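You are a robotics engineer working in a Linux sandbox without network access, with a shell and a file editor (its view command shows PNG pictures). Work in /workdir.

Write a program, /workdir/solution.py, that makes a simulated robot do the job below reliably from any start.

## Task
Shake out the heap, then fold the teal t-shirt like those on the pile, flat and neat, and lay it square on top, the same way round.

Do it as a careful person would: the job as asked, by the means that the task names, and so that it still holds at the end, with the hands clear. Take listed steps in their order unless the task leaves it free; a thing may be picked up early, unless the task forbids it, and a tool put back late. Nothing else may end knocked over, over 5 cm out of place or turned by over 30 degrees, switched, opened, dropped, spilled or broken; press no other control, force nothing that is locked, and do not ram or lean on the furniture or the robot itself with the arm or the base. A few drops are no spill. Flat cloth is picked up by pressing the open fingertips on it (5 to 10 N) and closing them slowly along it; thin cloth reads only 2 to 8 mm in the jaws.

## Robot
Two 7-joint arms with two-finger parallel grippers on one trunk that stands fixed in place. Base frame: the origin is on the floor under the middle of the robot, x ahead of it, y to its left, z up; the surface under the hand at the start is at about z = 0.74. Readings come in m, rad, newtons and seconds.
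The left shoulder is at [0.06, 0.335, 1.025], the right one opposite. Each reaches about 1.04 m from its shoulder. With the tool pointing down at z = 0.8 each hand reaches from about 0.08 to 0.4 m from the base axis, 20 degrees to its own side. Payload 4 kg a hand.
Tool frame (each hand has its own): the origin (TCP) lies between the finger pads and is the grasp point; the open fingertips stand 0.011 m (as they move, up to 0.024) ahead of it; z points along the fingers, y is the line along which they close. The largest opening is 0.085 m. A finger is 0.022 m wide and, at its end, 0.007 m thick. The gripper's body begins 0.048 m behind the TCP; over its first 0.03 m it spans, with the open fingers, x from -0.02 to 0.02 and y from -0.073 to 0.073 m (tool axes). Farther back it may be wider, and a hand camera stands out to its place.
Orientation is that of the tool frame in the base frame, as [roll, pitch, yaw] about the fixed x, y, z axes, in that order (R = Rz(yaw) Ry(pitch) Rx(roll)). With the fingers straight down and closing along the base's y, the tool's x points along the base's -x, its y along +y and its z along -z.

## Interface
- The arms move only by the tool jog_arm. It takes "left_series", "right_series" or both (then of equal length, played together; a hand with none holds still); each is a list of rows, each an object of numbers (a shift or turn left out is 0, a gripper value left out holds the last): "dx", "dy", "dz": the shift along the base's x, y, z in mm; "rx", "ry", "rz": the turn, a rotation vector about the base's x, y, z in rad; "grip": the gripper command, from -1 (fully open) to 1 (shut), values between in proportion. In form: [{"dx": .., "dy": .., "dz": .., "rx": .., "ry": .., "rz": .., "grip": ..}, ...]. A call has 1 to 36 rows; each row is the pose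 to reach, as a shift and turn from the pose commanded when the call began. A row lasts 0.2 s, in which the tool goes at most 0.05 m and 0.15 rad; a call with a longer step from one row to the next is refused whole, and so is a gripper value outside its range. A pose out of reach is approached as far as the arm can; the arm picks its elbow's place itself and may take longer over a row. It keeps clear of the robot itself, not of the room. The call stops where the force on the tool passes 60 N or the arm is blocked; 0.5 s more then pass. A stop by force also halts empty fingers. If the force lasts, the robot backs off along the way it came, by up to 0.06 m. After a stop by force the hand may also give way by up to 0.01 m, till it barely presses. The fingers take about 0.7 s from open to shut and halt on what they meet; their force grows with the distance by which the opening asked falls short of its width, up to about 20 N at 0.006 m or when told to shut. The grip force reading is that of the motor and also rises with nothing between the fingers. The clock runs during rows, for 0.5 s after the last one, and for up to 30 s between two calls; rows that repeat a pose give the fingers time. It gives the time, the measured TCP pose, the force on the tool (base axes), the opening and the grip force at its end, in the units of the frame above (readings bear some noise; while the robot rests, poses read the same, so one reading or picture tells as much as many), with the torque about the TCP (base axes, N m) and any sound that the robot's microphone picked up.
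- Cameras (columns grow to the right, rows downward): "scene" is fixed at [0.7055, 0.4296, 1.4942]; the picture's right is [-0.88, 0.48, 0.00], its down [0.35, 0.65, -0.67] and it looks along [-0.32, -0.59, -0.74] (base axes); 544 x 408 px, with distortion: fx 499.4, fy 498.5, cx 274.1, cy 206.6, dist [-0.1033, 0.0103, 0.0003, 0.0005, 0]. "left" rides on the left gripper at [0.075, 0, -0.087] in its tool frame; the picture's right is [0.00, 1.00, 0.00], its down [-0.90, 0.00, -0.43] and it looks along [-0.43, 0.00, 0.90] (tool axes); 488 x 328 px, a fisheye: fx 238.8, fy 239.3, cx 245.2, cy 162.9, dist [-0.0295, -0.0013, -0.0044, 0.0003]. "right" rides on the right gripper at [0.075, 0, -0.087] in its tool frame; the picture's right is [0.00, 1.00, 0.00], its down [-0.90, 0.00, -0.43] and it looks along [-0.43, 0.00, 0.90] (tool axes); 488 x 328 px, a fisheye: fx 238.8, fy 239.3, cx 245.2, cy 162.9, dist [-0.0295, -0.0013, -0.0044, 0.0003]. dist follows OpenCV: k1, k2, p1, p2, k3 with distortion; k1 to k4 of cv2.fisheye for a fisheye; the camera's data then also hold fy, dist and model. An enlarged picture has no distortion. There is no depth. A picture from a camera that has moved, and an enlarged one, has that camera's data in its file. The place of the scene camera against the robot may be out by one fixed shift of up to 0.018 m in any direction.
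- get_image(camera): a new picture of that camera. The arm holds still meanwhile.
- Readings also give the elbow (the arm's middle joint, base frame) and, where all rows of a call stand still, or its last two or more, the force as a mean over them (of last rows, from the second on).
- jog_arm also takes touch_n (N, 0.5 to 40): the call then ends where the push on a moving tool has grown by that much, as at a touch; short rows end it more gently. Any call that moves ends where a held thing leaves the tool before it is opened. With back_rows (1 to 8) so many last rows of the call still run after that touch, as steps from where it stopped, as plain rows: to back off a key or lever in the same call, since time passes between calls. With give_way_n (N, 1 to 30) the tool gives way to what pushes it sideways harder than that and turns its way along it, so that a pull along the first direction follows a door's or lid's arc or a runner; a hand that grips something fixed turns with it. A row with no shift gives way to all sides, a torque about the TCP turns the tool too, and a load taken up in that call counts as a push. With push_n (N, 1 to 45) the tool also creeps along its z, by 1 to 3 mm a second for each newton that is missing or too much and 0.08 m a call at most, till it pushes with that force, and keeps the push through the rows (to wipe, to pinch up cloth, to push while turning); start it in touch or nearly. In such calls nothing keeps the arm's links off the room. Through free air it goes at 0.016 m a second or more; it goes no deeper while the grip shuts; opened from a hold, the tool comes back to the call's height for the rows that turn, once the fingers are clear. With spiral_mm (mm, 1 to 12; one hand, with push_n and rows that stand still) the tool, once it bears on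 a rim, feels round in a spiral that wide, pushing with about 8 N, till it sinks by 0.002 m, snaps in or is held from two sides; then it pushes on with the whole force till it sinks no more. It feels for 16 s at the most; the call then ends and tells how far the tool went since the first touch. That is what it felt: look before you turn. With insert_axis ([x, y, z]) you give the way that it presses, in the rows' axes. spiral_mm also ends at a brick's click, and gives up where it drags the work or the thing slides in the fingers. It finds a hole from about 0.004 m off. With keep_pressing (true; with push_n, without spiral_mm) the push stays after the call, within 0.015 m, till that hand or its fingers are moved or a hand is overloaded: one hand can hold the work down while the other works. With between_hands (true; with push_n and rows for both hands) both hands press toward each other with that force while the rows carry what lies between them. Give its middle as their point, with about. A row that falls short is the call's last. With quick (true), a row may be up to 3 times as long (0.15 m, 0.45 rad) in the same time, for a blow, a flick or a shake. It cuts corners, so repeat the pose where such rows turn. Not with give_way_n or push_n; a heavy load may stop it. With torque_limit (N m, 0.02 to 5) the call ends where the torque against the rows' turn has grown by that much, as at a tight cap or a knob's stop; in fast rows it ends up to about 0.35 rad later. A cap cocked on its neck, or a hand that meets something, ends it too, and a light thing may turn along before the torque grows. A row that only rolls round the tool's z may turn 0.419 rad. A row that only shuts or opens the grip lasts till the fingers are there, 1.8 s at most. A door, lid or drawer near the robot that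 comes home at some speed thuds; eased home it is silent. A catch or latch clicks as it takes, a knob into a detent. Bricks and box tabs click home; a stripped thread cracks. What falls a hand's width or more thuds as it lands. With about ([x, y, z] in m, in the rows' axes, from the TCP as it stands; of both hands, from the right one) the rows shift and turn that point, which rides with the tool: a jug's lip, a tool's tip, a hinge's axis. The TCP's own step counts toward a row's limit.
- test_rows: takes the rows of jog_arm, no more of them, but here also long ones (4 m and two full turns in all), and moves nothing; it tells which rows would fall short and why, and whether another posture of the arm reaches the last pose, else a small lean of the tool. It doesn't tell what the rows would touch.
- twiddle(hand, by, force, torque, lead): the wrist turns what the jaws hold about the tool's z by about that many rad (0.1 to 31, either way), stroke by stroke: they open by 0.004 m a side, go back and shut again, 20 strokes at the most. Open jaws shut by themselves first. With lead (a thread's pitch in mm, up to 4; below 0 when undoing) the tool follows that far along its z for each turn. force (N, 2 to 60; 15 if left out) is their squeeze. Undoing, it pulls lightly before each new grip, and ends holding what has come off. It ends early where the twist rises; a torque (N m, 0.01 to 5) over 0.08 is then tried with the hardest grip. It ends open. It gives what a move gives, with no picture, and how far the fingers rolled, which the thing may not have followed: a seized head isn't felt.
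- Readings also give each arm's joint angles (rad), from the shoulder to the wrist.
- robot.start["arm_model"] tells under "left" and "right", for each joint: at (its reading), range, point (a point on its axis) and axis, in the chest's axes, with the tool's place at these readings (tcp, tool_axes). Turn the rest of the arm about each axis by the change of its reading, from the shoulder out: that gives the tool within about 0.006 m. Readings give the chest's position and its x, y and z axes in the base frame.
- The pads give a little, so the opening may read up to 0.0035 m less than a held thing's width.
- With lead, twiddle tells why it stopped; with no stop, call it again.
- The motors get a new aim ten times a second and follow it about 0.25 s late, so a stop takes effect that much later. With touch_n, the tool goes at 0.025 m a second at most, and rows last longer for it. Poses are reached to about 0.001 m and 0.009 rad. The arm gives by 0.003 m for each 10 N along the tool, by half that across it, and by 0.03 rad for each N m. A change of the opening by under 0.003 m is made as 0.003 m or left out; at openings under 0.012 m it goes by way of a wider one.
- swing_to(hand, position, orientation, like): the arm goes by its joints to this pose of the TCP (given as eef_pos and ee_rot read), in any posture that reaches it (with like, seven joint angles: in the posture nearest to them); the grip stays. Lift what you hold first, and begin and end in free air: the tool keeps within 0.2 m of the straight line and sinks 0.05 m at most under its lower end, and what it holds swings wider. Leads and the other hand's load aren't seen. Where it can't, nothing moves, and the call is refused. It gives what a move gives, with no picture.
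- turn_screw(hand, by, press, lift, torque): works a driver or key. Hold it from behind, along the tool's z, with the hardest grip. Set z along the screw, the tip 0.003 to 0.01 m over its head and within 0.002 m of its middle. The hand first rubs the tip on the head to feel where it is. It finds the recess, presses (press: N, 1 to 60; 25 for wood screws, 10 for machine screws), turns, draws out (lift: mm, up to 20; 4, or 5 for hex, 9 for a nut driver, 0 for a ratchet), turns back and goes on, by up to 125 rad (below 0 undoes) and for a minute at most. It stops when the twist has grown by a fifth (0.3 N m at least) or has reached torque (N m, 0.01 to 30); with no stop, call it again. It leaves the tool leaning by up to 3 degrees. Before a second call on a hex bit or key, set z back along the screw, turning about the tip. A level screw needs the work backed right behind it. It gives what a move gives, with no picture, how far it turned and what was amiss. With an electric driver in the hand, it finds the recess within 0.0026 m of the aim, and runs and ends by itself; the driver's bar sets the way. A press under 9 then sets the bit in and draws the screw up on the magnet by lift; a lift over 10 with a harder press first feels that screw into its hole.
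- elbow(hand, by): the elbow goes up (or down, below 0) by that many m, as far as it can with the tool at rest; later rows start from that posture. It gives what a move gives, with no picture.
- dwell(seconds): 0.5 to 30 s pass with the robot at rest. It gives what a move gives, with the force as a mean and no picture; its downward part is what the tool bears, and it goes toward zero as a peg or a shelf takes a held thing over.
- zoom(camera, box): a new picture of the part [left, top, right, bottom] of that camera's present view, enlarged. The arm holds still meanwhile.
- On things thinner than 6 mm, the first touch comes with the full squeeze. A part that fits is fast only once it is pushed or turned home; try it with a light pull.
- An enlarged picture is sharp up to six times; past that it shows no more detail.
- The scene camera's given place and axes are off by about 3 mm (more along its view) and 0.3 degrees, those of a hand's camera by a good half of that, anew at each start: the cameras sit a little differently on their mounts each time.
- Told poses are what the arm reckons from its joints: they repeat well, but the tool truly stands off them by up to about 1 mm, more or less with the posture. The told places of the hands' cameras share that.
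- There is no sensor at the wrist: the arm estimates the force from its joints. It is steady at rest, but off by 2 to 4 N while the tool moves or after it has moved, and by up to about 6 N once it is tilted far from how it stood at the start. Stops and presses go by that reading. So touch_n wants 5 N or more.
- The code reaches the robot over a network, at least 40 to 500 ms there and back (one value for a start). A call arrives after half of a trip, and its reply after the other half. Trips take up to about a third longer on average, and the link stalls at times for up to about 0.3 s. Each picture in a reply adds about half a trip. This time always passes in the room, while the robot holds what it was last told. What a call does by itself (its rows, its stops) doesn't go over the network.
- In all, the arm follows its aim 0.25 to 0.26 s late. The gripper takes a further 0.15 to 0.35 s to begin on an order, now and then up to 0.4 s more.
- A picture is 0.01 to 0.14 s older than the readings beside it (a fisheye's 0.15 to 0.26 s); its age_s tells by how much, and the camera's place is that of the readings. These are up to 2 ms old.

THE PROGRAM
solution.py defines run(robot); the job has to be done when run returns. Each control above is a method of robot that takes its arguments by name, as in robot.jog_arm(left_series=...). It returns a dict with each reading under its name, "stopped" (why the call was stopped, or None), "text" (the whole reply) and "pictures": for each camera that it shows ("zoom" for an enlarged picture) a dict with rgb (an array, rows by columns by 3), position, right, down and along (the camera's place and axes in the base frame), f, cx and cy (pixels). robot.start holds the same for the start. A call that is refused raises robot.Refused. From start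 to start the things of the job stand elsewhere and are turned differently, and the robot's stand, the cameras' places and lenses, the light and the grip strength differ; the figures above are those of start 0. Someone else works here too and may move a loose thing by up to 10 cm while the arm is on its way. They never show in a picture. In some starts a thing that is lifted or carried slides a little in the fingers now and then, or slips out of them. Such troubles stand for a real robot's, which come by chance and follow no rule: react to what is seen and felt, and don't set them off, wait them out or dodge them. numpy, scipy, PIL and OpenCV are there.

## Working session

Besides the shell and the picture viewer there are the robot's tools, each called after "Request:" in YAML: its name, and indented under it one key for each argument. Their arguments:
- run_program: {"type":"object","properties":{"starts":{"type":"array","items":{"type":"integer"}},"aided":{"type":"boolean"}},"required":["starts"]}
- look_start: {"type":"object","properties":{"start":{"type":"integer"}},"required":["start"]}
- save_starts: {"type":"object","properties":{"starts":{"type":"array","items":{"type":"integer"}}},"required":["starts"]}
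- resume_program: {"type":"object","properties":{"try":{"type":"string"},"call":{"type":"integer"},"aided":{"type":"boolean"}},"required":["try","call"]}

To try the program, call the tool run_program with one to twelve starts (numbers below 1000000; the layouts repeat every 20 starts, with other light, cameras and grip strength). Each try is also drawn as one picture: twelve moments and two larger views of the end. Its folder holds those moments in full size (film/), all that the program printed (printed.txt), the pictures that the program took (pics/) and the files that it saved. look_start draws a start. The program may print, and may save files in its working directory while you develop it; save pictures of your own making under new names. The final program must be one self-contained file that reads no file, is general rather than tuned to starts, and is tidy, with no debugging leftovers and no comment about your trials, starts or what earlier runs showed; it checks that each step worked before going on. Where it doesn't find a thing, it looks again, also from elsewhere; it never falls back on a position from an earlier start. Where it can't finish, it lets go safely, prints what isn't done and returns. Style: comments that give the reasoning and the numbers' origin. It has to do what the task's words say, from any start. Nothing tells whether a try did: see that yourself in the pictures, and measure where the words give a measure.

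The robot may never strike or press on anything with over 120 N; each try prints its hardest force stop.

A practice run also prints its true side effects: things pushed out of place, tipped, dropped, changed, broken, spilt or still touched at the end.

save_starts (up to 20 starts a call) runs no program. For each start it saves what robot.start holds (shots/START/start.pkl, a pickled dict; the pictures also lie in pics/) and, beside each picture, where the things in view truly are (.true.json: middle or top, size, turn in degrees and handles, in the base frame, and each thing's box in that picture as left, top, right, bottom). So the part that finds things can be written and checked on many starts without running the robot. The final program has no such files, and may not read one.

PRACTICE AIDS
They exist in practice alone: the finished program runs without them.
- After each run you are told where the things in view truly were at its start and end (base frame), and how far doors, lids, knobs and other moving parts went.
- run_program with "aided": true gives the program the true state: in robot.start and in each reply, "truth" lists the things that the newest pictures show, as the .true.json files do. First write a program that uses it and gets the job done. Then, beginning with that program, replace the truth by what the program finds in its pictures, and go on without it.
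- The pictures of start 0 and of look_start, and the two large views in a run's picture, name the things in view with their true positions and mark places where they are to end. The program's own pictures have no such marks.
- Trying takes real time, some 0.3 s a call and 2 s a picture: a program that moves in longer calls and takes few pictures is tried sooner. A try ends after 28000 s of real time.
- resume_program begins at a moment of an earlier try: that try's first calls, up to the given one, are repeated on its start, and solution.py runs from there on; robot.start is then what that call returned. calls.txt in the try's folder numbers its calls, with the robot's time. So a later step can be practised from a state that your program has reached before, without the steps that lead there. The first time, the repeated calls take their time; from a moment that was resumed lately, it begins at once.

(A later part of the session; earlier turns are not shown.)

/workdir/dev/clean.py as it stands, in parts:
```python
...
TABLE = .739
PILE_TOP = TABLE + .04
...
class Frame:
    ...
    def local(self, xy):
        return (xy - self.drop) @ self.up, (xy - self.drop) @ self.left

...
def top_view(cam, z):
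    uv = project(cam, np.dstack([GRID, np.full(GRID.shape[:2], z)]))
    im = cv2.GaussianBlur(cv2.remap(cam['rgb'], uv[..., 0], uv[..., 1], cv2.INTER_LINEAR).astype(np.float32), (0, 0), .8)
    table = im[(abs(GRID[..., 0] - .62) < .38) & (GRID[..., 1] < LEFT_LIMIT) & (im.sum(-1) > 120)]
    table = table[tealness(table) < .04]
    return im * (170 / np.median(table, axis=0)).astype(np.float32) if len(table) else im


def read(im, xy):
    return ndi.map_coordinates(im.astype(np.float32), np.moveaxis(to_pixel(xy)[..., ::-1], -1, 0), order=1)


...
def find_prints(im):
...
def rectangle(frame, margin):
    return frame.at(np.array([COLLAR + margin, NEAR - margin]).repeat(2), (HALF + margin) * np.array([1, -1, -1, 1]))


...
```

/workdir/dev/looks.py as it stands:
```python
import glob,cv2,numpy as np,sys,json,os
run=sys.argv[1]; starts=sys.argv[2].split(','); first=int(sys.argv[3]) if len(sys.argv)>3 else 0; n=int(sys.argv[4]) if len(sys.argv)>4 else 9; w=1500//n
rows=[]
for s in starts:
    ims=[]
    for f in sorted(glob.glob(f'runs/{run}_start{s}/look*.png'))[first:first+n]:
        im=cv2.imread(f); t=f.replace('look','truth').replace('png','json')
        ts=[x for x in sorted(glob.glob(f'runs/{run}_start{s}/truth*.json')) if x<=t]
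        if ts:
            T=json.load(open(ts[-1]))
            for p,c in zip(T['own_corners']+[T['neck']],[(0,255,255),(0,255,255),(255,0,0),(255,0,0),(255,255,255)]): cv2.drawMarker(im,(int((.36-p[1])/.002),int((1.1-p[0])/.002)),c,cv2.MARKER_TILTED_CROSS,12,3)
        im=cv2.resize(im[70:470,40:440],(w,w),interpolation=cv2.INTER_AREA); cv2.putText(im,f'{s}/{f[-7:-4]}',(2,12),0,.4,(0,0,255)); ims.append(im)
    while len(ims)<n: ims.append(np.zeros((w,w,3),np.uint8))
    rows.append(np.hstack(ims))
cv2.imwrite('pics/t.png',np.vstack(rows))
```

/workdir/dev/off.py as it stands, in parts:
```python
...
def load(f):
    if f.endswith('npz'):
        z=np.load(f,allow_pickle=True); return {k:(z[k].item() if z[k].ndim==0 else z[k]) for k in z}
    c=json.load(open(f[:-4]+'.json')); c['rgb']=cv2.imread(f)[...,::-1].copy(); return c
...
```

```bash
cd /workdir; sed -n '/== fold_side/,$p' runs/018_start22/log.txt | cut -c1-170; echo; sed -n '/== fold_over/,/== shake/p' runs/018_start2/log.txt | cut -c1-320 | head -20; sed -n '/== fold_over/,/== recover/p' runs/018_start9/log.txt | cut -c1-250;  sed -n '/== turn_over/,/== recover/p' runs/018_start12/log.txt | cut -c1-450;  sed -n '/== turn_over/,/== recover/p' runs/018_start15/log.txt | cut -c1-450
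```

```text
== fold_side
54 swing swing<pinch t=211/1521 l[340,140,1370] w85.2 F1 q-0.4,-0.9 r[948,-332,921] w85.2 F-4 q-0.2,-0.3 
55 swing swing<pinch t=217/1526 l[412,-371,920] w85.2 F2 q0.6,-0.1 r[948,-332,921] w85.2 F-4 q-0.2,-0.3 
56 jog_a pinch<_pinch t=222/1561 l[415,-374,768] w3.2 F7 q0.8,-0.2 r[949,-332,765] w3.6 F-0 q-0.2,-0.4 
   flap 85 139
57 jog_a fold_side<f t=228/1634 l[406,-92,766] w25.6 F10 q0.3,0.3 r[945,-168,770] w25.2 F-4 q0.1,-0.7 
58 jog_a clear<look t=230/1651 l[407,-90,884] w85.2 F1 q0.2,-0.0 r[944,-169,897] w85.2 F-3 q0.1,-0.6 
59 swing swing<look t=239/1658 l[339,140,1370] w85.2 F1 q-0.4,-0.9 r[944,-168,896] w85.2 F-3 q0.1,-0.6 
60 swing swing<look t=243/1662 l[339,140,1370] w85.2 F0 q-0.4,-0.9 r[339,-180,1370] w85.2 F-2 q-0.7,-0.9 
   TRUE [[968,96],[963,-161],[399,-147],[438,127],[301,-104]] 0.7
== fold_side
63 swing swing<pinch t=249/1670 l[950,102,920] w85.2 F2 q0.1,-0.3 r[339,-180,1370] w85.2 F-3 q-0.7,-0.9 
64 swing swing<pinch t=252/1674 l[950,102,920] w85.2 F2 q0.1,-0.3 r[406,161,922] w85.2 F-0 q0.4,-0.1 
65 jog_a pinch<_pinch t=257/1701 l[952,99,767] w2.8 F7 q0.1,-0.3 r[407,162,768] w4.0 F4 q0.4,-0.2 
   flap 71 123
66 jog_a fold_side<f t=263/1775 l[941,-33,767] w24.8 F5 q0.4,-1.0 r[395,-91,773] w25.2 F2 q-0.1,-0.2 
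67 jog_a clear<look t=267/1796 l[941,-29,885] w85.2 F0 q0.4,-0.8 r[395,-92,898] w84.8 F-1 q0.3,-1.2 
68 swing swing<look t=272/1802 l[339,140,1371] w85.2 F1 q-0.3,-0.9 r[395,-92,898] w84.8 F-0 q0.3,-1.2 
69 swing swing<look t=283/1811 l[339,140,1370] w85.2 F0 q-0.3,-0.9 r[340,-180,1370] w84.8 F-3 q-0.7,-0.9 
   TRUE [[961,-47],[963,-136],[403,-159],[404,-50],[307,-111]] 0.49
== fold_over
   strip 515 0 [119,123,122,124,127,129,132,133,137,136,134] [112,120,123,127,130,132,131,134,134,135,135]
   over 683 [30,34] [95,-89] [655,651]
72 swing swing<pinch t=288/1818 l[324,-10,923] w85.2 F3 q0.3,-1.2 r[340,-180,1370] w84.8 F-4 q-0.7,-0.9 
73 swing swing<pinch t=292/1821 l[324,-10,923] w85.2 F2 q0.3,-1.2 r[329,-193,923] w84.8 F-0 q-0.5,-0.9 
74 jog_a pinch<_pinch t=295/1863 l[323,-11,766] w4.8 F5 q0.4,-1.4 r[330,-194,767] w5.2 F5 q-0.1,-1.3 
75 jog_a fold_over<f t=300/1921 l[693,-1,1001] w4.8 F-0 q0.3,-0.5 r[694,-193,999] w5.2 F-3 q-0.1,-0.3 
   snap fold_over
76 jog_a fold_over<f t=304/1990 l[932,2,782] w24.8 F2 q0.3,-0.7 r[933,-194,786] w25.2 F-2 q-0.1,-0.2 
   snap fold_over
77 jog_a clear<look t=307/2017 l[932,2,894] w84.8 F1 q0.2,-0.6 r[933,-194,897] w84.8 F-3 q-0.1,-0.2 
78 swing swing<look t=312/2021 l[339,140,1370] w84.8 F1 q-0.4,-0.9 r[933,-194,897] w84.8 F-3 q-0.1,-0.2 
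79 swing swing<look t=316/2025 l[340,140,1370] w84.8 F0 q-0.4,-0.9 r[339,-180,1370] w84.8 F-2 q-0.8,-0.9 
   TRUE [[974,-54],[977,-130],[890,-122],[872,-23],[932,-107]] 0.23
== lay_on_pile
82 swing swing<look_down t=321/2031 l[340,140,1370] w84.8 F0 q-0.4,-0.9 r[382,-553,1222] w84.8 F-3 q-2.0,0.3 
   packet 1 [0,1,1,3,5,10] [321,326,323,319,334,323] [135,138,139,138,135,132,105] [136,135,134,135,136,133,122]
84 swing swing<pinch t=328/2038 l[721,-11,924] w84.8 F2 q0.1,1.2 r[382,-553,1222] w84.8 F-2 q-2.0,0.3 
85 swing swing<pinch t=335/2043 l[721,-11,924] w84.8 F2 q0.1,1.2 r[715,-193,925] w84.8 F-1 q-0.0,-1.9 
86 jog_a pinch<_pinch t=344/2178 l[725,-13,774] w8.4 F10 q0.2,1.2 r[717,-190,771] w8.4 F6 q-0.1,-1.9 
   start 334 -72
87 jog_a lay_on_pile<f t=349/2245 l[825,9,1139] w8.0 F-0 q-0.1,1.3 r[826,-193,1157] w7.6 F-3 q0.1,-1.8 
   snap lay_on_pile
88 jog_a lay_on_pile<f t=354/2322 l[604,-446,1136] w8.0 F-0 q1.0,0.3 r[614,-647,1151] w7.6 F-1 q-0.6,-1.1 
   snap lay_on_pile
89 jog_a lay_on_pile<f t=365/2469 l[272,-442,822] w24.8 F1 q1.2,0.5 r[268,-651,824] w25.6 F-0 q-1.3,-1.0 
   snap lay_on_pile
90 jog_a clear<lay_on_pile t=368/2491 l[273,-442,897] w84.8 F0 q1.2,0.5 r[268,-651,902] w85.2 F-1 q-1.4,-0.8 
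91 swing swing<lay_on_pile t=373/2495 l[339,140,1371] w84.8 F2 q-0.4,-0.9 r[268,-651,902] w85.2 F-1 q-1.4,-0.8 
92 swing swing<look_down t=377/2498 l[339,140,1370] w84.8 F2 q-0.4,-0.9 r[383,-555,1221] w85.2 F-3 q-2.0,0.3 
   on pile 3 3 -1
   TRUE [[146,62],[153,-58],[111,-41],[136,41],[228,-11]] [[-136,-127],[205,-144],[222,130],[-126,130]] 0.818
shake_out@7 779 hang_by@28 664 lay_from_hem@40 455 fold_side@53 fold_side@62 fold_over@71 lay_on_pile@81 calls 94 real 2500

== fold_over
   strip 1 -2 [110,115,118,121,123,126,129,132,132,133,132] [111,120,119,120,120,119,126,132,133,134,133]
   over 678 [666,662] [91,-94] [44,48]
74 swing swing<pinch t=305/2143 l[960,0,918] w84.8 F1 q0.2,-0.7 r[340,-180,1371] w84.8 F-1 q-0.8,-0.9 
75 swing swing<pinch t=310/2149 l[960,0,918] w84.8 F1 q0.2,-0.7 r[964,-190,921] w84.8 F2 q-0.0,-0.1 
76 jog_a pinch<_pinch t=314/2190 l[961,-4,766] w2.0 F5 q0.3,-1.3 r[966,-189,767] w3.2 F6 q-0.0,-0.1 
77 jog_a pinch<_pinch t=317/2214 l[962,1,766] w24.8 F6 q0.3,-1.2 r[966,-189,767] w3.2 F6 q-0.0,-0.1 
78 jog_a pinch<_pinch t=322/2274 l[960,-6,766] w4.8 F6 q0.3,-1.4 r[966,-189,767] w3.2 F6 q-0.0,-0.1 
79 jog_a fold_over<f t=326/2322 l[584,-2,984] w4.4 F-0 q0.3,-1.1 r[591,-203,995] w3.2 F0 q-0.2,-0.4 
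   snap fold_over
== recover
80 jog_a recover<f t=327/2339 l[584,-2,984] w4.4 F-0 q0.3,-1.1 r[590,-204,995] w85.2 F1 q-0.2,-0.4 
81 swing swing<recover t=333/2389 l[584,-2,984] w4.4 F-0 q0.3,-1.1 r[339,-180,1370] w85.2 F0 q-0.7,-0.9 
82 jog_a recover<f t=335/2407 l[496,-58,901] w4.4 F0 q0.4,-0.8 r[340,-180,1370] w85.2 F1 q-0.7,-0.9 
83 jog_a recover<f t=337/2426 l[496,-58,902] w40.4 F0 q0.4,-0.8 r[339,-180,1370] w40.4 F0 q-0.8,-0.9 
84 jog_a clear<look t=338/2433 l[496,-58,902] w85.2 F-0 q0.4,-0.8 r[339,-180,1370] w85.2 F1 q-0.8,-0.9 
85 swing swing<look t=342/2435 l[340,140,1371] w85.2 F-1 q-0.4,-0.9 r[339,-180,1370] w85.2 F0 q-0.8,-0.9 
   TRUE [[490,-48],[558,-95],[414,-159],[422,-61],[326,-120]] 0.23
== shake_out
== fold_over
   strip 3 0 [112,116,121,126,128,133,134,133,133,136,135] [106,127,126,124,125,130,134,137,136,135,135]
   over 686 [30,24] [73,-66] [655,661]
72 swing swing<pinch t=294/1900 l[319,-48,923] w84.8 F2 q0.4,-1.2 r[340,-180,1370] w85.1 F-1 q-0.8,-0.9 
== recover
== turn_over
59 jog_a turn_over<f t=240/1945 l[285,107,1384] w3.6 F-0 q-0.8,-1.2 r[807,83,1360] w4.3 F-2 q-0.0,0.5 ["left hand out of reach, approached as far as the arm can: row 22 (row 22: the arm would meet the robot's body; short by 0.013 m and 0.017 rad)"]
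   snap turn_over
== recover
== turn_over
71 jog_a turn_over<f t=284/2285 l[290,113,1396] w4.0 F3 q-0.5,-0.9 r[802,82,1359] w6.8 F0 q-0.0,0.5 ["left hand out of reach, approached as far as the arm can: row 22 (row 22: the arm would meet the robot's body; short by 0.027 m and 0.035 rad)"]
   snap turn_over
== recover
```

```bash
cd /workdir; ls runs/018_start22/pics | tail -30 | tr '\n' ' '; ls runs/018_start22/film; python3 - <<'E'
import cv2,glob,numpy as np
fs=sorted(glob.glob('runs/018_start22/pics/*scene.png'))[-5:]
ims=[cv2.imread(f) for f in fs]+[cv2.resize(cv2.imread('runs/018_start22/pile094.png'),(408,408))]
ims[-1]=cv2.copyMakeBorder(ims[-1],0,0,0,544-408,cv2.BORDER_CONSTANT)
cv2.imwrite('pics/t.png',np.vstack([np.hstack(ims[:3]),np.hstack(ims[3:])]))
E
```

```text
080_right.json 080_right.png 091_left.json 091_left.png 092_right.json 092_right.png 102_left.json 102_left.png 103_right.json 103_right.png 109_scene.json 109_scene.png 111_scene.json 111_scene.png 115_left.json 115_left.png 116_right.json 116_right.png 119_right.json 119_right.png 125_scene.json 125_scene.png 127_scene.json 127_scene.png 129_scene.json 129_scene.png 133_right.json 133_right.png 134_zoom.json 134_zoom.png 00_0s.png
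01_37s.png
02_61s.png
03_95s.png
04_112s.png
05_146s.png
06_169s.png
07_194s.png
08_243s.png
09_300s.png
10_344s.png
11_378s.png
```

View /workdir/pics/t.png

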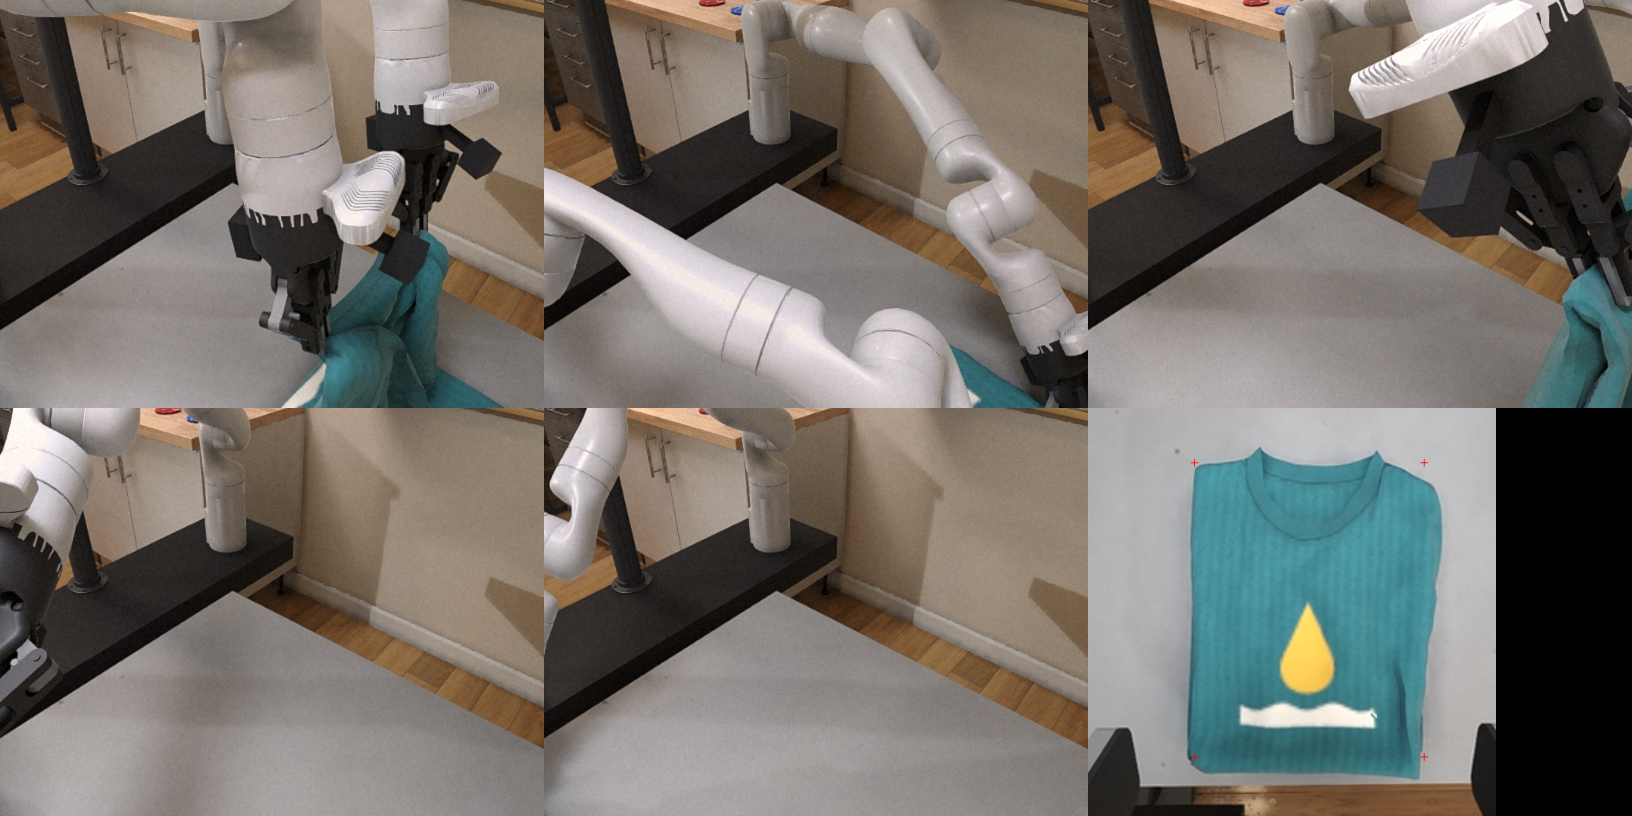

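View /workdir/runs/018_start22/film.png

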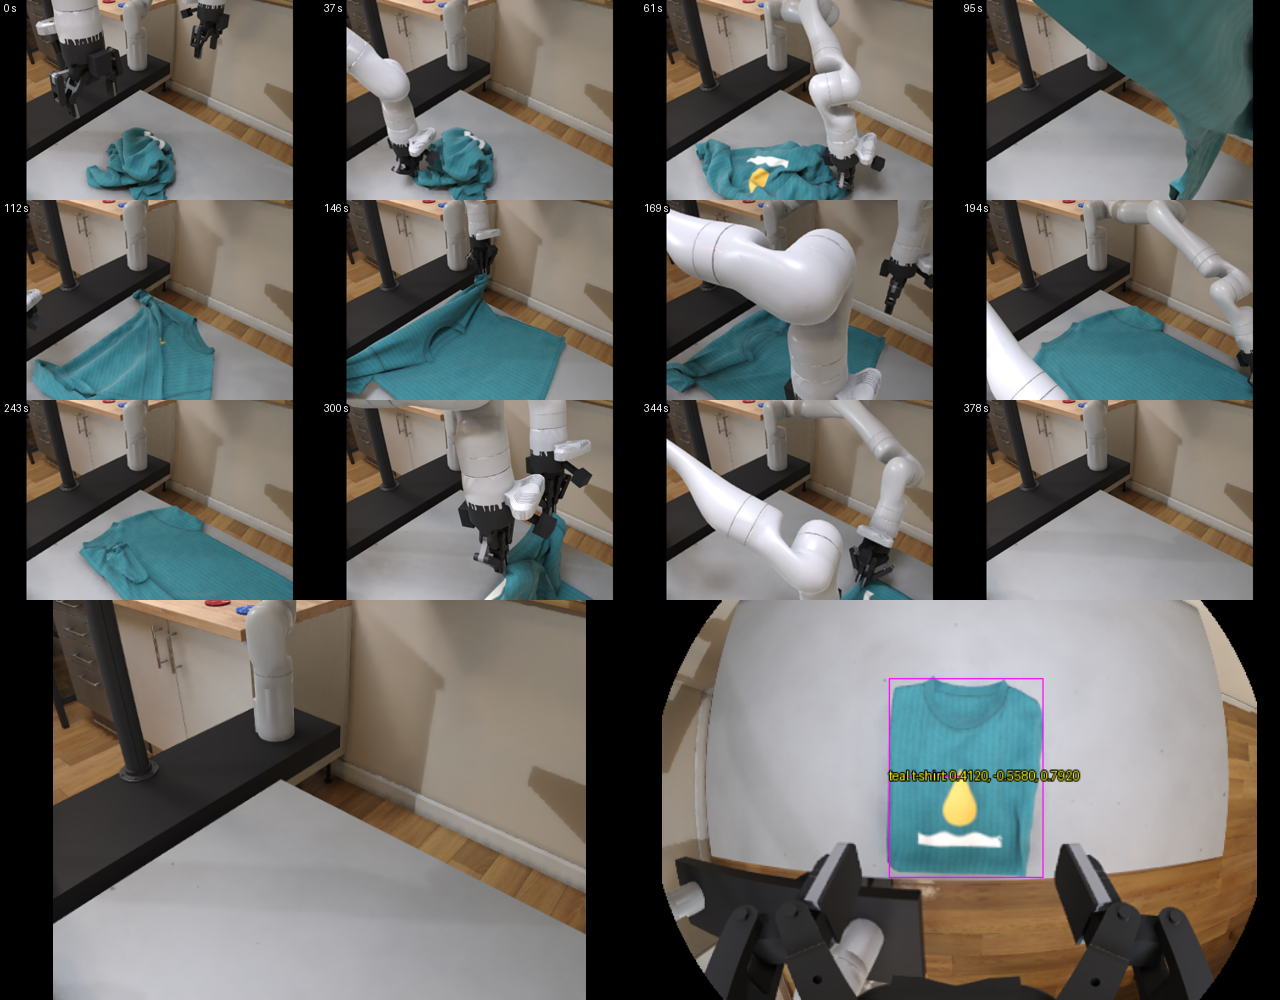

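```bash
cd /workdir; python3 - <<'E'
import json,glob,numpy as np
for s in list(range(20))+[22,25,29,30,34,39,42,50,54,59]:
    for f in sorted(glob.glob(f'shots/{s}/pics/*.true.json')):
        T=json.load(open(f))['things']; t=[x for x in T if 'neck' in x]
        if t: print(s,np.round(t[0]['neck'],3),np.round(t[0]['own_corners'][0],3)); break
E
python3 dev/looks.py 018 12,15,2,9,34,5 1 7
```

```text
0 [ 0.465 -0.153  0.836] [ 0.574 -0.175  0.742]
1 [ 0.535 -0.127  0.836] [ 0.426 -0.105  0.742]
2 [ 0.633 -0.152  0.743] [ 0.372 -0.118  0.742]
3 [ 0.465 -0.153  0.836] [ 0.574 -0.175  0.742]
4 [ 0.633 -0.152  0.743] [ 0.372 -0.118  0.742]
5 [ 0.465 -0.153  0.836] [ 0.574 -0.175  0.742]
6 [ 0.465 -0.153  0.836] [ 0.574 -0.175  0.742]
7 [ 0.535 -0.127  0.836] [ 0.426 -0.105  0.742]
8 [ 0.465 -0.153  0.836] [ 0.574 -0.175  0.742]
9 [ 0.465 -0.153  0.836] [ 0.574 -0.175  0.742]
10 [ 0.633 -0.152  0.743] [ 0.372 -0.118  0.742]
11 [ 0.535 -0.127  0.836] [ 0.426 -0.105  0.742]
12 [ 0.465 -0.153  0.836] [ 0.574 -0.175  0.742]
13 [ 0.535 -0.127  0.836] [ 0.426 -0.105  0.742]
14 [ 0.633 -0.152  0.743] [ 0.372 -0.118  0.742]
15 [ 0.465 -0.153  0.836] [ 0.574 -0.175  0.742]
16 [ 0.465 -0.153  0.836] [ 0.574 -0.175  0.742]
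17 [ 0.633 -0.152  0.743] [ 0.372 -0.118  0.742]
18 [ 0.367 -0.128  0.743] [ 0.628 -0.161  0.742]
19 [ 0.633 -0.152  0.743] [ 0.372 -0.118  0.742]
22 [ 0.633 -0.152  0.743] [ 0.372 -0.118  0.742]
25 [ 0.465 -0.153  0.836] [ 0.574 -0.175  0.742]
29 [ 0.465 -0.153  0.836] [ 0.574 -0.175  0.742]
30 [ 0.633 -0.152  0.743] [ 0.372 -0.118  0.742]
34 [ 0.633 -0.152  0.743] [ 0.372 -0.118  0.742]
39 [ 0.633 -0.152  0.743] [ 0.372 -0.118  0.742]
42 [ 0.633 -0.152  0.743] [ 0.372 -0.118  0.742]
50 [ 0.633 -0.152  0.743] [ 0.372 -0.118  0.742]
54 [ 0.633 -0.152  0.743] [ 0.372 -0.118  0.742]
59 [ 0.633 -0.152  0.743] [ 0.372 -0.118  0.742]
```

View /workdir/pics/t.png

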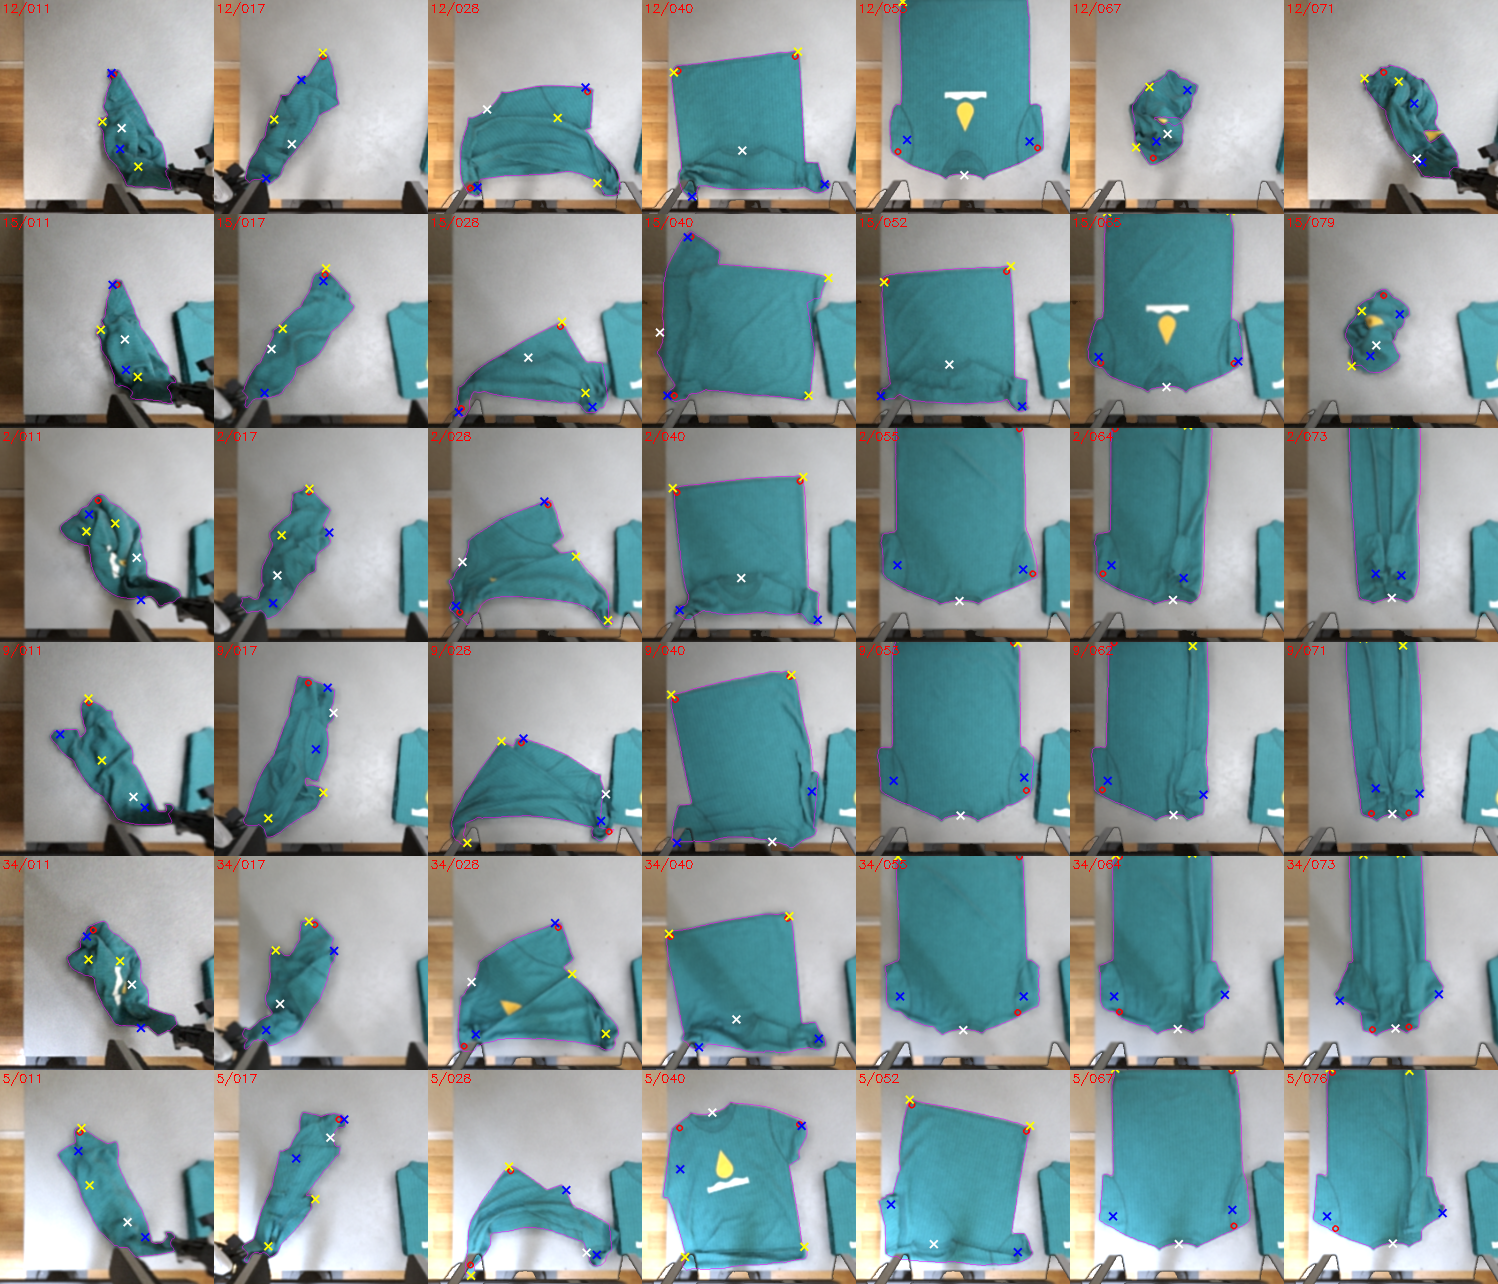

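```bash
cd /workdir; ls runs/018_start2 | grep -v "look\|mask\|truth" ; sed -n 78,92p runs/018_start2/calls.txt | cut -c1-400; for s in 10 14 19 30 39 5; do echo "--- $s"; sed -n '/== fold_over/,$p' runs/018_start$s/log.txt | grep jog_a | grep -v clear| cut -c1-200; done
```

```text
calls.txt
film
film.png
log.txt
pics
printed.txt
solution.py
78 299.4 s swing_to
79 299.4 s get_image
80 299.5 s get_image
81 305.2 s swing_to
82 310.1 s swing_to
83 314.5 s jog_arm
84 316.8 s jog_arm
85 321.8 s jog_arm
86 326.0 s jog_arm
87 326.1 s get_image
88 327.4 s jog_arm
89 333.0 s swing_to
90 334.7 s jog_arm
91 336.6 s jog_arm
92 338.1 s jog_arm
--- 10
74 jog_a pinch<_pinch t=301/2059 l[954,7,766] w2.7 F6 q0.3,-0.9 r[960,-214,769] w2.7 F2 q-0.0,-0.0 
75 jog_a pinch<_pinch t=303/2083 l[955,13,766] w24.9 F7 q0.3,-0.9 r[960,-217,769] w24.3 F3 q-0.0,-0.0 
76 jog_a pinch<_pinch t=312/2176 l[953,4,765] w3.6 F7 q0.3,-0.9 r[960,-213,767] w6.0 F5 q-0.0,0.0 
77 jog_a fold_over<f t=316/2222 l[570,-4,987] w3.3 F0 q0.3,-1.1 r[585,-243,989] w5.1 F-1 q-0.4,-0.3 
78 jog_a fold_over<f t=322/2290 l[327,-24,790] w24.3 F1 q0.7,-1.8 r[353,-252,790] w24.3 F-1 q0.1,-0.6 
88 jog_a pinch<_pinch t=363/2464 l[592,-42,773] w8.4 F9 q0.1,0.9 r[596,-246,772] w3.9 F10 q-0.3,-2.1 
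89 jog_a pinch<_pinch t=366/2498 l[592,-42,773] w8.4 F9 q0.1,0.9 r[596,-246,770] w26.1 F5 q-0.3,-2.1 
90 jog_a pinch<_pinch t=370/2573 l[592,-42,773] w8.4 F10 q0.1,0.9 r[594,-246,771] w9.6 F15 q-0.3,-2.1 
91 jog_a lay_on_pile<f t=374/2626 l[466,-22,1181] w6.0 F2 q-0.5,0.8 r[474,-251,1186] w7.2 F-1 q-0.3,-2.0 
92 jog_a lay_on_pile<f t=379/2695 l[631,-511,1158] w6.0 F1 q1.0,0.4 r[615,-738,1179] w7.2 F-2 q-0.7,-1.1 
93 jog_a lay_on_pile<f t=386/2789 l[285,-497,819] w25.2 F1 q1.2,0.5 r[264,-724,825] w25.5 F-2 q-1.6,-1.1 
--- 14
74 jog_a pinch<_pinch t=341/2425 l[953,-11,768] w4.0 F6 q0.3,-1.2 r[955,-204,769] w3.2 F4 q-0.0,-0.0 
75 jog_a fold_over<f t=345/2471 l[577,-14,992] w4.0 F0 q0.4,-1.1 r[585,-222,993] w3.6 F1 q-0.3,-0.3 
76 jog_a fold_over<f t=356/2615 l[336,-26,788] w24.9 F0 q0.7,-1.7 r[356,-228,790] w24.9 F0 q0.2,-0.7 
86 jog_a pinch<_pinch t=401/2815 l[577,-22,774] w6.5 F10 q0.0,0.9 r[591,-225,772] w7.6 F10 q-0.3,-2.0 
87 jog_a lay_on_pile<f t=405/2869 l[453,-3,1149] w4.4 F-2 q-0.6,0.8 r[463,-230,1159] w6.8 F0 q-0.3,-2.0 
88 jog_a lay_on_pile<f t=411/2936 l[603,-482,1132] w4.4 F-2 q1.0,-0.0 r[632,-706,1147] w6.8 F-1 q-0.7,-1.0 
89 jog_a lay_on_pile<f t=419/3020 l[272,-522,822] w25.3 F-3 q1.2,0.1 r[296,-750,826] w24.9 F0 q-1.4,-0.8 
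--- 19
74 jog_a pinch<_pinch t=318/2264 l[954,-36,765] w3.2 F6 q0.4,-1.9 r[956,-220,767] w3.6 F3 q-0.0,0.0 
75 jog_a fold_over<f t=322/2308 l[572,-25,992] w3.2 F1 q0.3,-1.2 r[572,-224,995] w3.6 F2 q-0.3,-0.3 
76 jog_a fold_over<f t=332/2415 l[325,-31,789] w25.2 F1 q0.7,-1.8 r[334,-219,790] w25.2 F0 q0.2,-0.8 
86 jog_a pinch<_pinch t=373/2587 l[597,-42,773] w4.4 F12 q0.1,1.0 r[604,-214,772] w6.8 F10 q-0.2,-2.0 
87 jog_a lay_on_pile<f t=377/2640 l[473,-20,1149] w2.0 F-1 q-0.5,0.8 r[479,-222,1156] w3.6 F-0 q-0.2,-2.0 
88 jog_a lay_on_pile<f t=383/2699 l[591,-506,1128] w2.0 F0 q1.0,-0.0 r[611,-705,1146] w3.6 F1 q-0.7,-1.0 
89 jog_a lay_on_pile<f t=390/2784 l[260,-535,820] w25.2 F1 q1.2,0.2 r[275,-733,824] w25.6 F1 q-1.5,-0.9 
--- 30
76 jog_a pinch<_pinch t=318/2253 l[962,-7,765] w3.2 F5 q0.4,-1.6 r[960,-198,768] w4.8 F1 q-0.0,-0.0 
77 jog_a fold_over<f t=322/2306 l[584,1,992] w3.2 F1 q0.3,-1.1 r[587,-203,994] w4.8 F-2 q-0.2,-0.4 
78 jog_a fold_over<f t=328/2368 l[344,-4,790] w24.3 F0 q0.6,-1.8 r[353,-199,790] w24.3 F-1 q0.4,-0.8 
88 jog_a pinch<_pinch t=365/2474 l[610,-13,772] w7.7 F10 q0.0,1.0 r[612,-194,772] w8.0 F8 q-0.2,-2.1 
89 jog_a lay_on_pile<f t=369/2533 l[482,6,1158] w7.2 F2 q-0.5,0.9 r[489,-198,1165] w7.2 F-2 q-0.1,-2.1 
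90 jog_a lay_on_pile<f t=375/2607 l[621,-520,1131] w7.2 F0 q0.9,0.6 r[613,-721,1155] w7.2 F-2 q-0.7,-1.1 
91 jog_a lay_on_pile<f t=381/2707 l[306,-511,821] w25.3 F2 q1.3,0.5 r[284,-720,825] w25.3 F-1 q-1.4,-1.1 
--- 39
74 jog_a pinch<_pinch t=335/2367 l[958,-9,766] w3.2 F4 q0.4,-1.3 r[955,-238,770] w2.8 F3 q-0.1,0.1 
75 jog_a pinch<_pinch t=337/2394 l[958,-8,766] w3.2 F4 q0.4,-1.4 r[955,-242,768] w24.4 F4 q-0.1,0.1 
76 jog_a pinch<_pinch t=342/2443 l[958,-8,766] w3.2 F4 q0.4,-1.3 r[955,-234,769] w4.8 F4 q-0.1,0.1 
77 jog_a fold_over<f t=346/2493 l[570,-2,991] w3.2 F-0 q0.4,-1.1 r[570,-248,987] w4.8 F-0 q-0.4,-0.2 
78 jog_a fold_over<f t=351/2552 l[321,-6,789] w24.8 F-0 q0.7,-1.8 r[339,-242,790] w24.8 F-2 q0.1,-0.6 
88 jog_a pinch<_pinch t=395/2799 l[585,-20,774] w6.8 F12 q0.0,0.9 r[589,-247,771] w6.0 F7 q-0.3,-2.1 
89 jog_a lay_on_pile<f t=400/2857 l[455,-2,1175] w2.8 F-2 q-0.6,0.8 r[468,-253,1186] w4.0 F-2 q-0.3,-2.0 
90 jog_a lay_on_pile<f t=406/2915 l[604,-479,1158] w2.8 F-1 q0.9,-0.1 r[626,-727,1173] w4.0 F-0 q-0.7,-1.0 
91 jog_a lay_on_pile<f t=414/2996 l[246,-508,822] w24.8 F0 q1.2,0.1 r[263,-759,825] w25.2 F-1 q-1.6,-0.9 
--- 5
88 jog_a pinch<_pinch t=370/2577 l[945,-7,768] w3.2 F4 q0.3,-0.9 r[951,-199,770] w3.6 F3 q-0.0,-0.0 
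89 jog_a fold_over<f t=374/2619 l[561,-15,991] w3.2 F-2 q0.4,-1.2 r[568,-214,992] w3.6 F-2 q-0.3,-0.4 
90 jog_a fold_over<f t=380/2688 l[316,-29,790] w24.8 F-2 q0.8,-1.8 r[336,-223,790] w24.8 F2 q0.2,-0.8 
100 jog_a pinch<_pinch t=419/2863 l[589,-11,773] w7.2 F10 q0.0,1.0 r[595,-235,772] w7.2 F10 q-0.3,-2.0 
101 jog_a lay_on_pile<f t=424/2916 l[463,8,1159] w4.4 F-2 q-0.6,0.9 r[470,-238,1168] w6.4 F0 q-0.3,-2.0 
102 jog_a lay_on_pile<f t=428/2964 l[604,-399,1143] w4.4 F-4 q0.9,-0.0 r[639,-641,1158] w6.0 F1 q-0.6,-1.1 
103 jog_a lay_on_pile<f t=436/3040 l[268,-435,821] w24.8 F0 q1.1,0.1 r[290,-685,825] w25.2 F-0 q-1.4,-1.0 
```

```bash
cd /workdir; python3 - <<'E'
import pickle,json,glob
exec(open('dev/clean.py').read())
P=pickle.load(open('dev/piles.pkl','rb'))
for s in range(20):
    f=Frame(*P[s]); r=rectangle(f,0); print(s,f.drop.round(3),round(f.yaw),'left edge',r[:,1].max().round(3),'middle',np.clip((.19+r[:,1].max())/2,-.13,-.06).round(3), 'near x',r[:,0].min().round(3))
def cam(p):
    c=json.load(open(p+'.json')); c['rgb']=cv2.imread(p+'.png')[...,::-1].copy(); return c
d='runs/018_start22/pics/'
for n in '115_left','116_right':
  for z in .004,.015,.025:
    for f in find_prints(top_view(cam(d+n),TABLE+z)): print(n,z,f.drop.round(3),round(f.yaw,1),np.round(f.local(np.array([[.725,-.013],[.717,-.19]])),3).tolist())
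print(find_prints(top_view(cam(d+'119_right'),PILE_TOP))[0].drop)
print(json.load(open(sorted(glob.glob('runs/018_start22/truth*'))[-1])))
E
```

```text
0 [ 0.398 -0.613] 4 left edge -0.461 middle -0.13 near x 0.273
1 [ 0.388 -0.65 ] 10 left edge -0.478 middle -0.13 near x 0.252
2 [ 0.373 -0.549] -1 left edge -0.412 middle -0.111 near x 0.256
3 [ 0.404 -0.566] 15 left edge -0.376 middle -0.093 near x 0.257
4 [ 0.389 -0.545] -2 left edge -0.406 middle -0.108 near x 0.27
5 [ 0.392 -0.543] 7 left edge -0.382 middle -0.096 near x 0.262
6 [ 0.382 -0.568] -7 left edge -0.42 middle -0.115 near x 0.252
7 [ 0.391 -0.487] -2 left edge -0.348 middle -0.079 near x 0.271
8 [ 0.41  -0.529] 17 left edge -0.334 middle -0.072 near x 0.261
9 [ 0.39  -0.531] -5 left edge -0.386 middle -0.098 near x 0.263
10 [ 0.394 -0.631] -6 left edge -0.484 middle -0.13 near x 0.266
11 [ 0.38  -0.658] 2 left edge -0.515 middle -0.13 near x 0.26
12 [ 0.401 -0.645] -12 left edge -0.489 middle -0.13 near x 0.26
13 [ 0.367 -0.573] -3 left edge -0.434 middle -0.122 near x 0.246
14 [ 0.375 -0.633] 6 left edge -0.474 middle -0.13 near x 0.246
15 [ 0.405 -0.526] 9 left edge -0.357 middle -0.084 near x 0.27
16 [ 0.389 -0.623] 10 left edge -0.451 middle -0.13 near x 0.253
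17 [ 0.402 -0.639] 10 left edge -0.468 middle -0.13 near x 0.266
18 [ 0.394 -0.65 ] 10 left edge -0.476 middle -0.13 near x 0.256
19 [ 0.373 -0.633] 4 left edge -0.482 middle -0.13 near x 0.249
115_left 0.004 [ 0.863 -0.11 ] -2.6 [[-0.142, -0.142], [0.091, -0.086]]
115_left 0.004 [ 0.379 -0.583] -0.4 [[0.342, 0.335], [0.572, 0.395]]
115_left 0.015 [ 0.856 -0.106] -2.6 [[-0.135, -0.135], [0.087, -0.09]]
115_left 0.015 [ 0.378 -0.572] -0.5 [[0.341, 0.335], [0.562, 0.385]]
115_left 0.025 [ 0.849 -0.103] -2.4 [[-0.128, -0.128], [0.085, -0.092]]
115_left 0.025 [ 0.378 -0.562] -0.5 [[0.342, 0.335], [0.552, 0.375]]
116_right 0.004 [ 0.865 -0.094] -2.9 [[-0.144, -0.143], [0.074, -0.103]]
116_right 0.004 [ 0.377 -0.572] -0.3 [[0.346, 0.338], [0.56, 0.383]]
116_right 0.015 [ 0.857 -0.096] -2.8 [[-0.136, -0.136], [0.076, -0.101]]
116_right 0.015 [ 0.377 -0.566] -0.3 [[0.345, 0.338], [0.555, 0.378]]
116_right 0.025 [ 0.851 -0.097] -2.7 [[-0.129, -0.129], [0.078, -0.099]]
116_right 0.025 [ 0.376 -0.561] -0.3 [[0.345, 0.339], [0.55, 0.373]]
[ 0.84034456 -0.09646515]
{'name': 'teal t-shirt', 'centre': [0.412, -0.558, 0.792], 'corners': [[0.239, -0.68, 0.804], [0.579, -0.701, 0.787], [0.599, -0.427, 0.795], [0.251, -0.423, 0.792]], 'top_z': 0.818, 'own_corners': [[0.522, -0.494, 0.792], [0.528, -0.614, 0.784], [0.486, -0.597, 0.787], [0.512, -0.515, 0.786]], 'lies_open': 0.29, 'neck': [0.604, -0.568, 0.782]}
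```

```bash
cd /workdir; python3 - <<'E'
import json,glob
for s in 10,14,19,5,22,30,39,2,9,34:
    print(s,[ (f[-8:-5],round(json.load(open(f))['top_z']*1e3-739)) for f in sorted(glob.glob(f'runs/018_start{s}/truth*'))[7::2]])
import cv2,numpy as np
ims=[]
for s,n in (22,('079','091','102','115')),:
    pass
fs=sorted(glob.glob('runs/018_start22/pics/*_right.png')); print(fs)
ims=[cv2.resize(cv2.imread(f)[0:328,60:420],None,fx=2,fy=2,interpolation=cv2.INTER_CUBIC) for f in fs[-6:-2]]
cv2.imwrite('pics/t.png',np.vstack([np.hstack(ims[:2]),np.hstack(ims[2:])]))
E
```

```text
10 [('039', 77), ('052', 32), ('061', 47), ('070', 52), ('082', 64), ('085', 64)]
14 [('039', 58), ('052', 29), ('061', 49), ('070', 50), ('080', 51), ('083', 51)]
19 [('039', 51), ('052', 22), ('061', 53), ('070', 65), ('080', 56), ('083', 56)]
5 [('039', 44), ('051', 43), ('066', 24), ('075', 33), ('084', 33), ('094', 57), ('097', 57)]
22 [('039', 60), ('052', 26), ('061', 43), ('070', 44), ('080', 69), ('083', 69)]
30 [('039', 59), ('054', 33), ('063', 46), ('072', 55), ('082', 51), ('085', 51)]
39 [('039', 57), ('052', 38), ('061', 45), ('070', 56), ('082', 52), ('085', 52)]
2 [('039', 47), ('054', 27), ('063', 43), ('072', 43), ('086', 72), ('091', 209)]
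9 [('039', 43), ('052', 30), ('061', 36), ('070', 40), ('077', 40), ('082', 207)]
34 [('039', 76), ('054', 24), ('063', 32), ('072', 35), ('079', 35), ('084', 217)]
['runs/018_start22/pics/000_right.png', 'runs/018_start22/pics/007_right.png', 'runs/018_start22/pics/009_right.png', 'runs/018_start22/pics/025_right.png', 'runs/018_start22/pics/043_right.png', 'runs/018_start22/pics/061_right.png', 'runs/018_start22/pics/080_right.png', 'runs/018_start22/pics/092_right.png', 'runs/018_start22/pics/103_right.png', 'runs/018_start22/pics/116_right.png', 'runs/018_start22/pics/119_right.png', 'runs/018_start22/pics/133_right.png']
```

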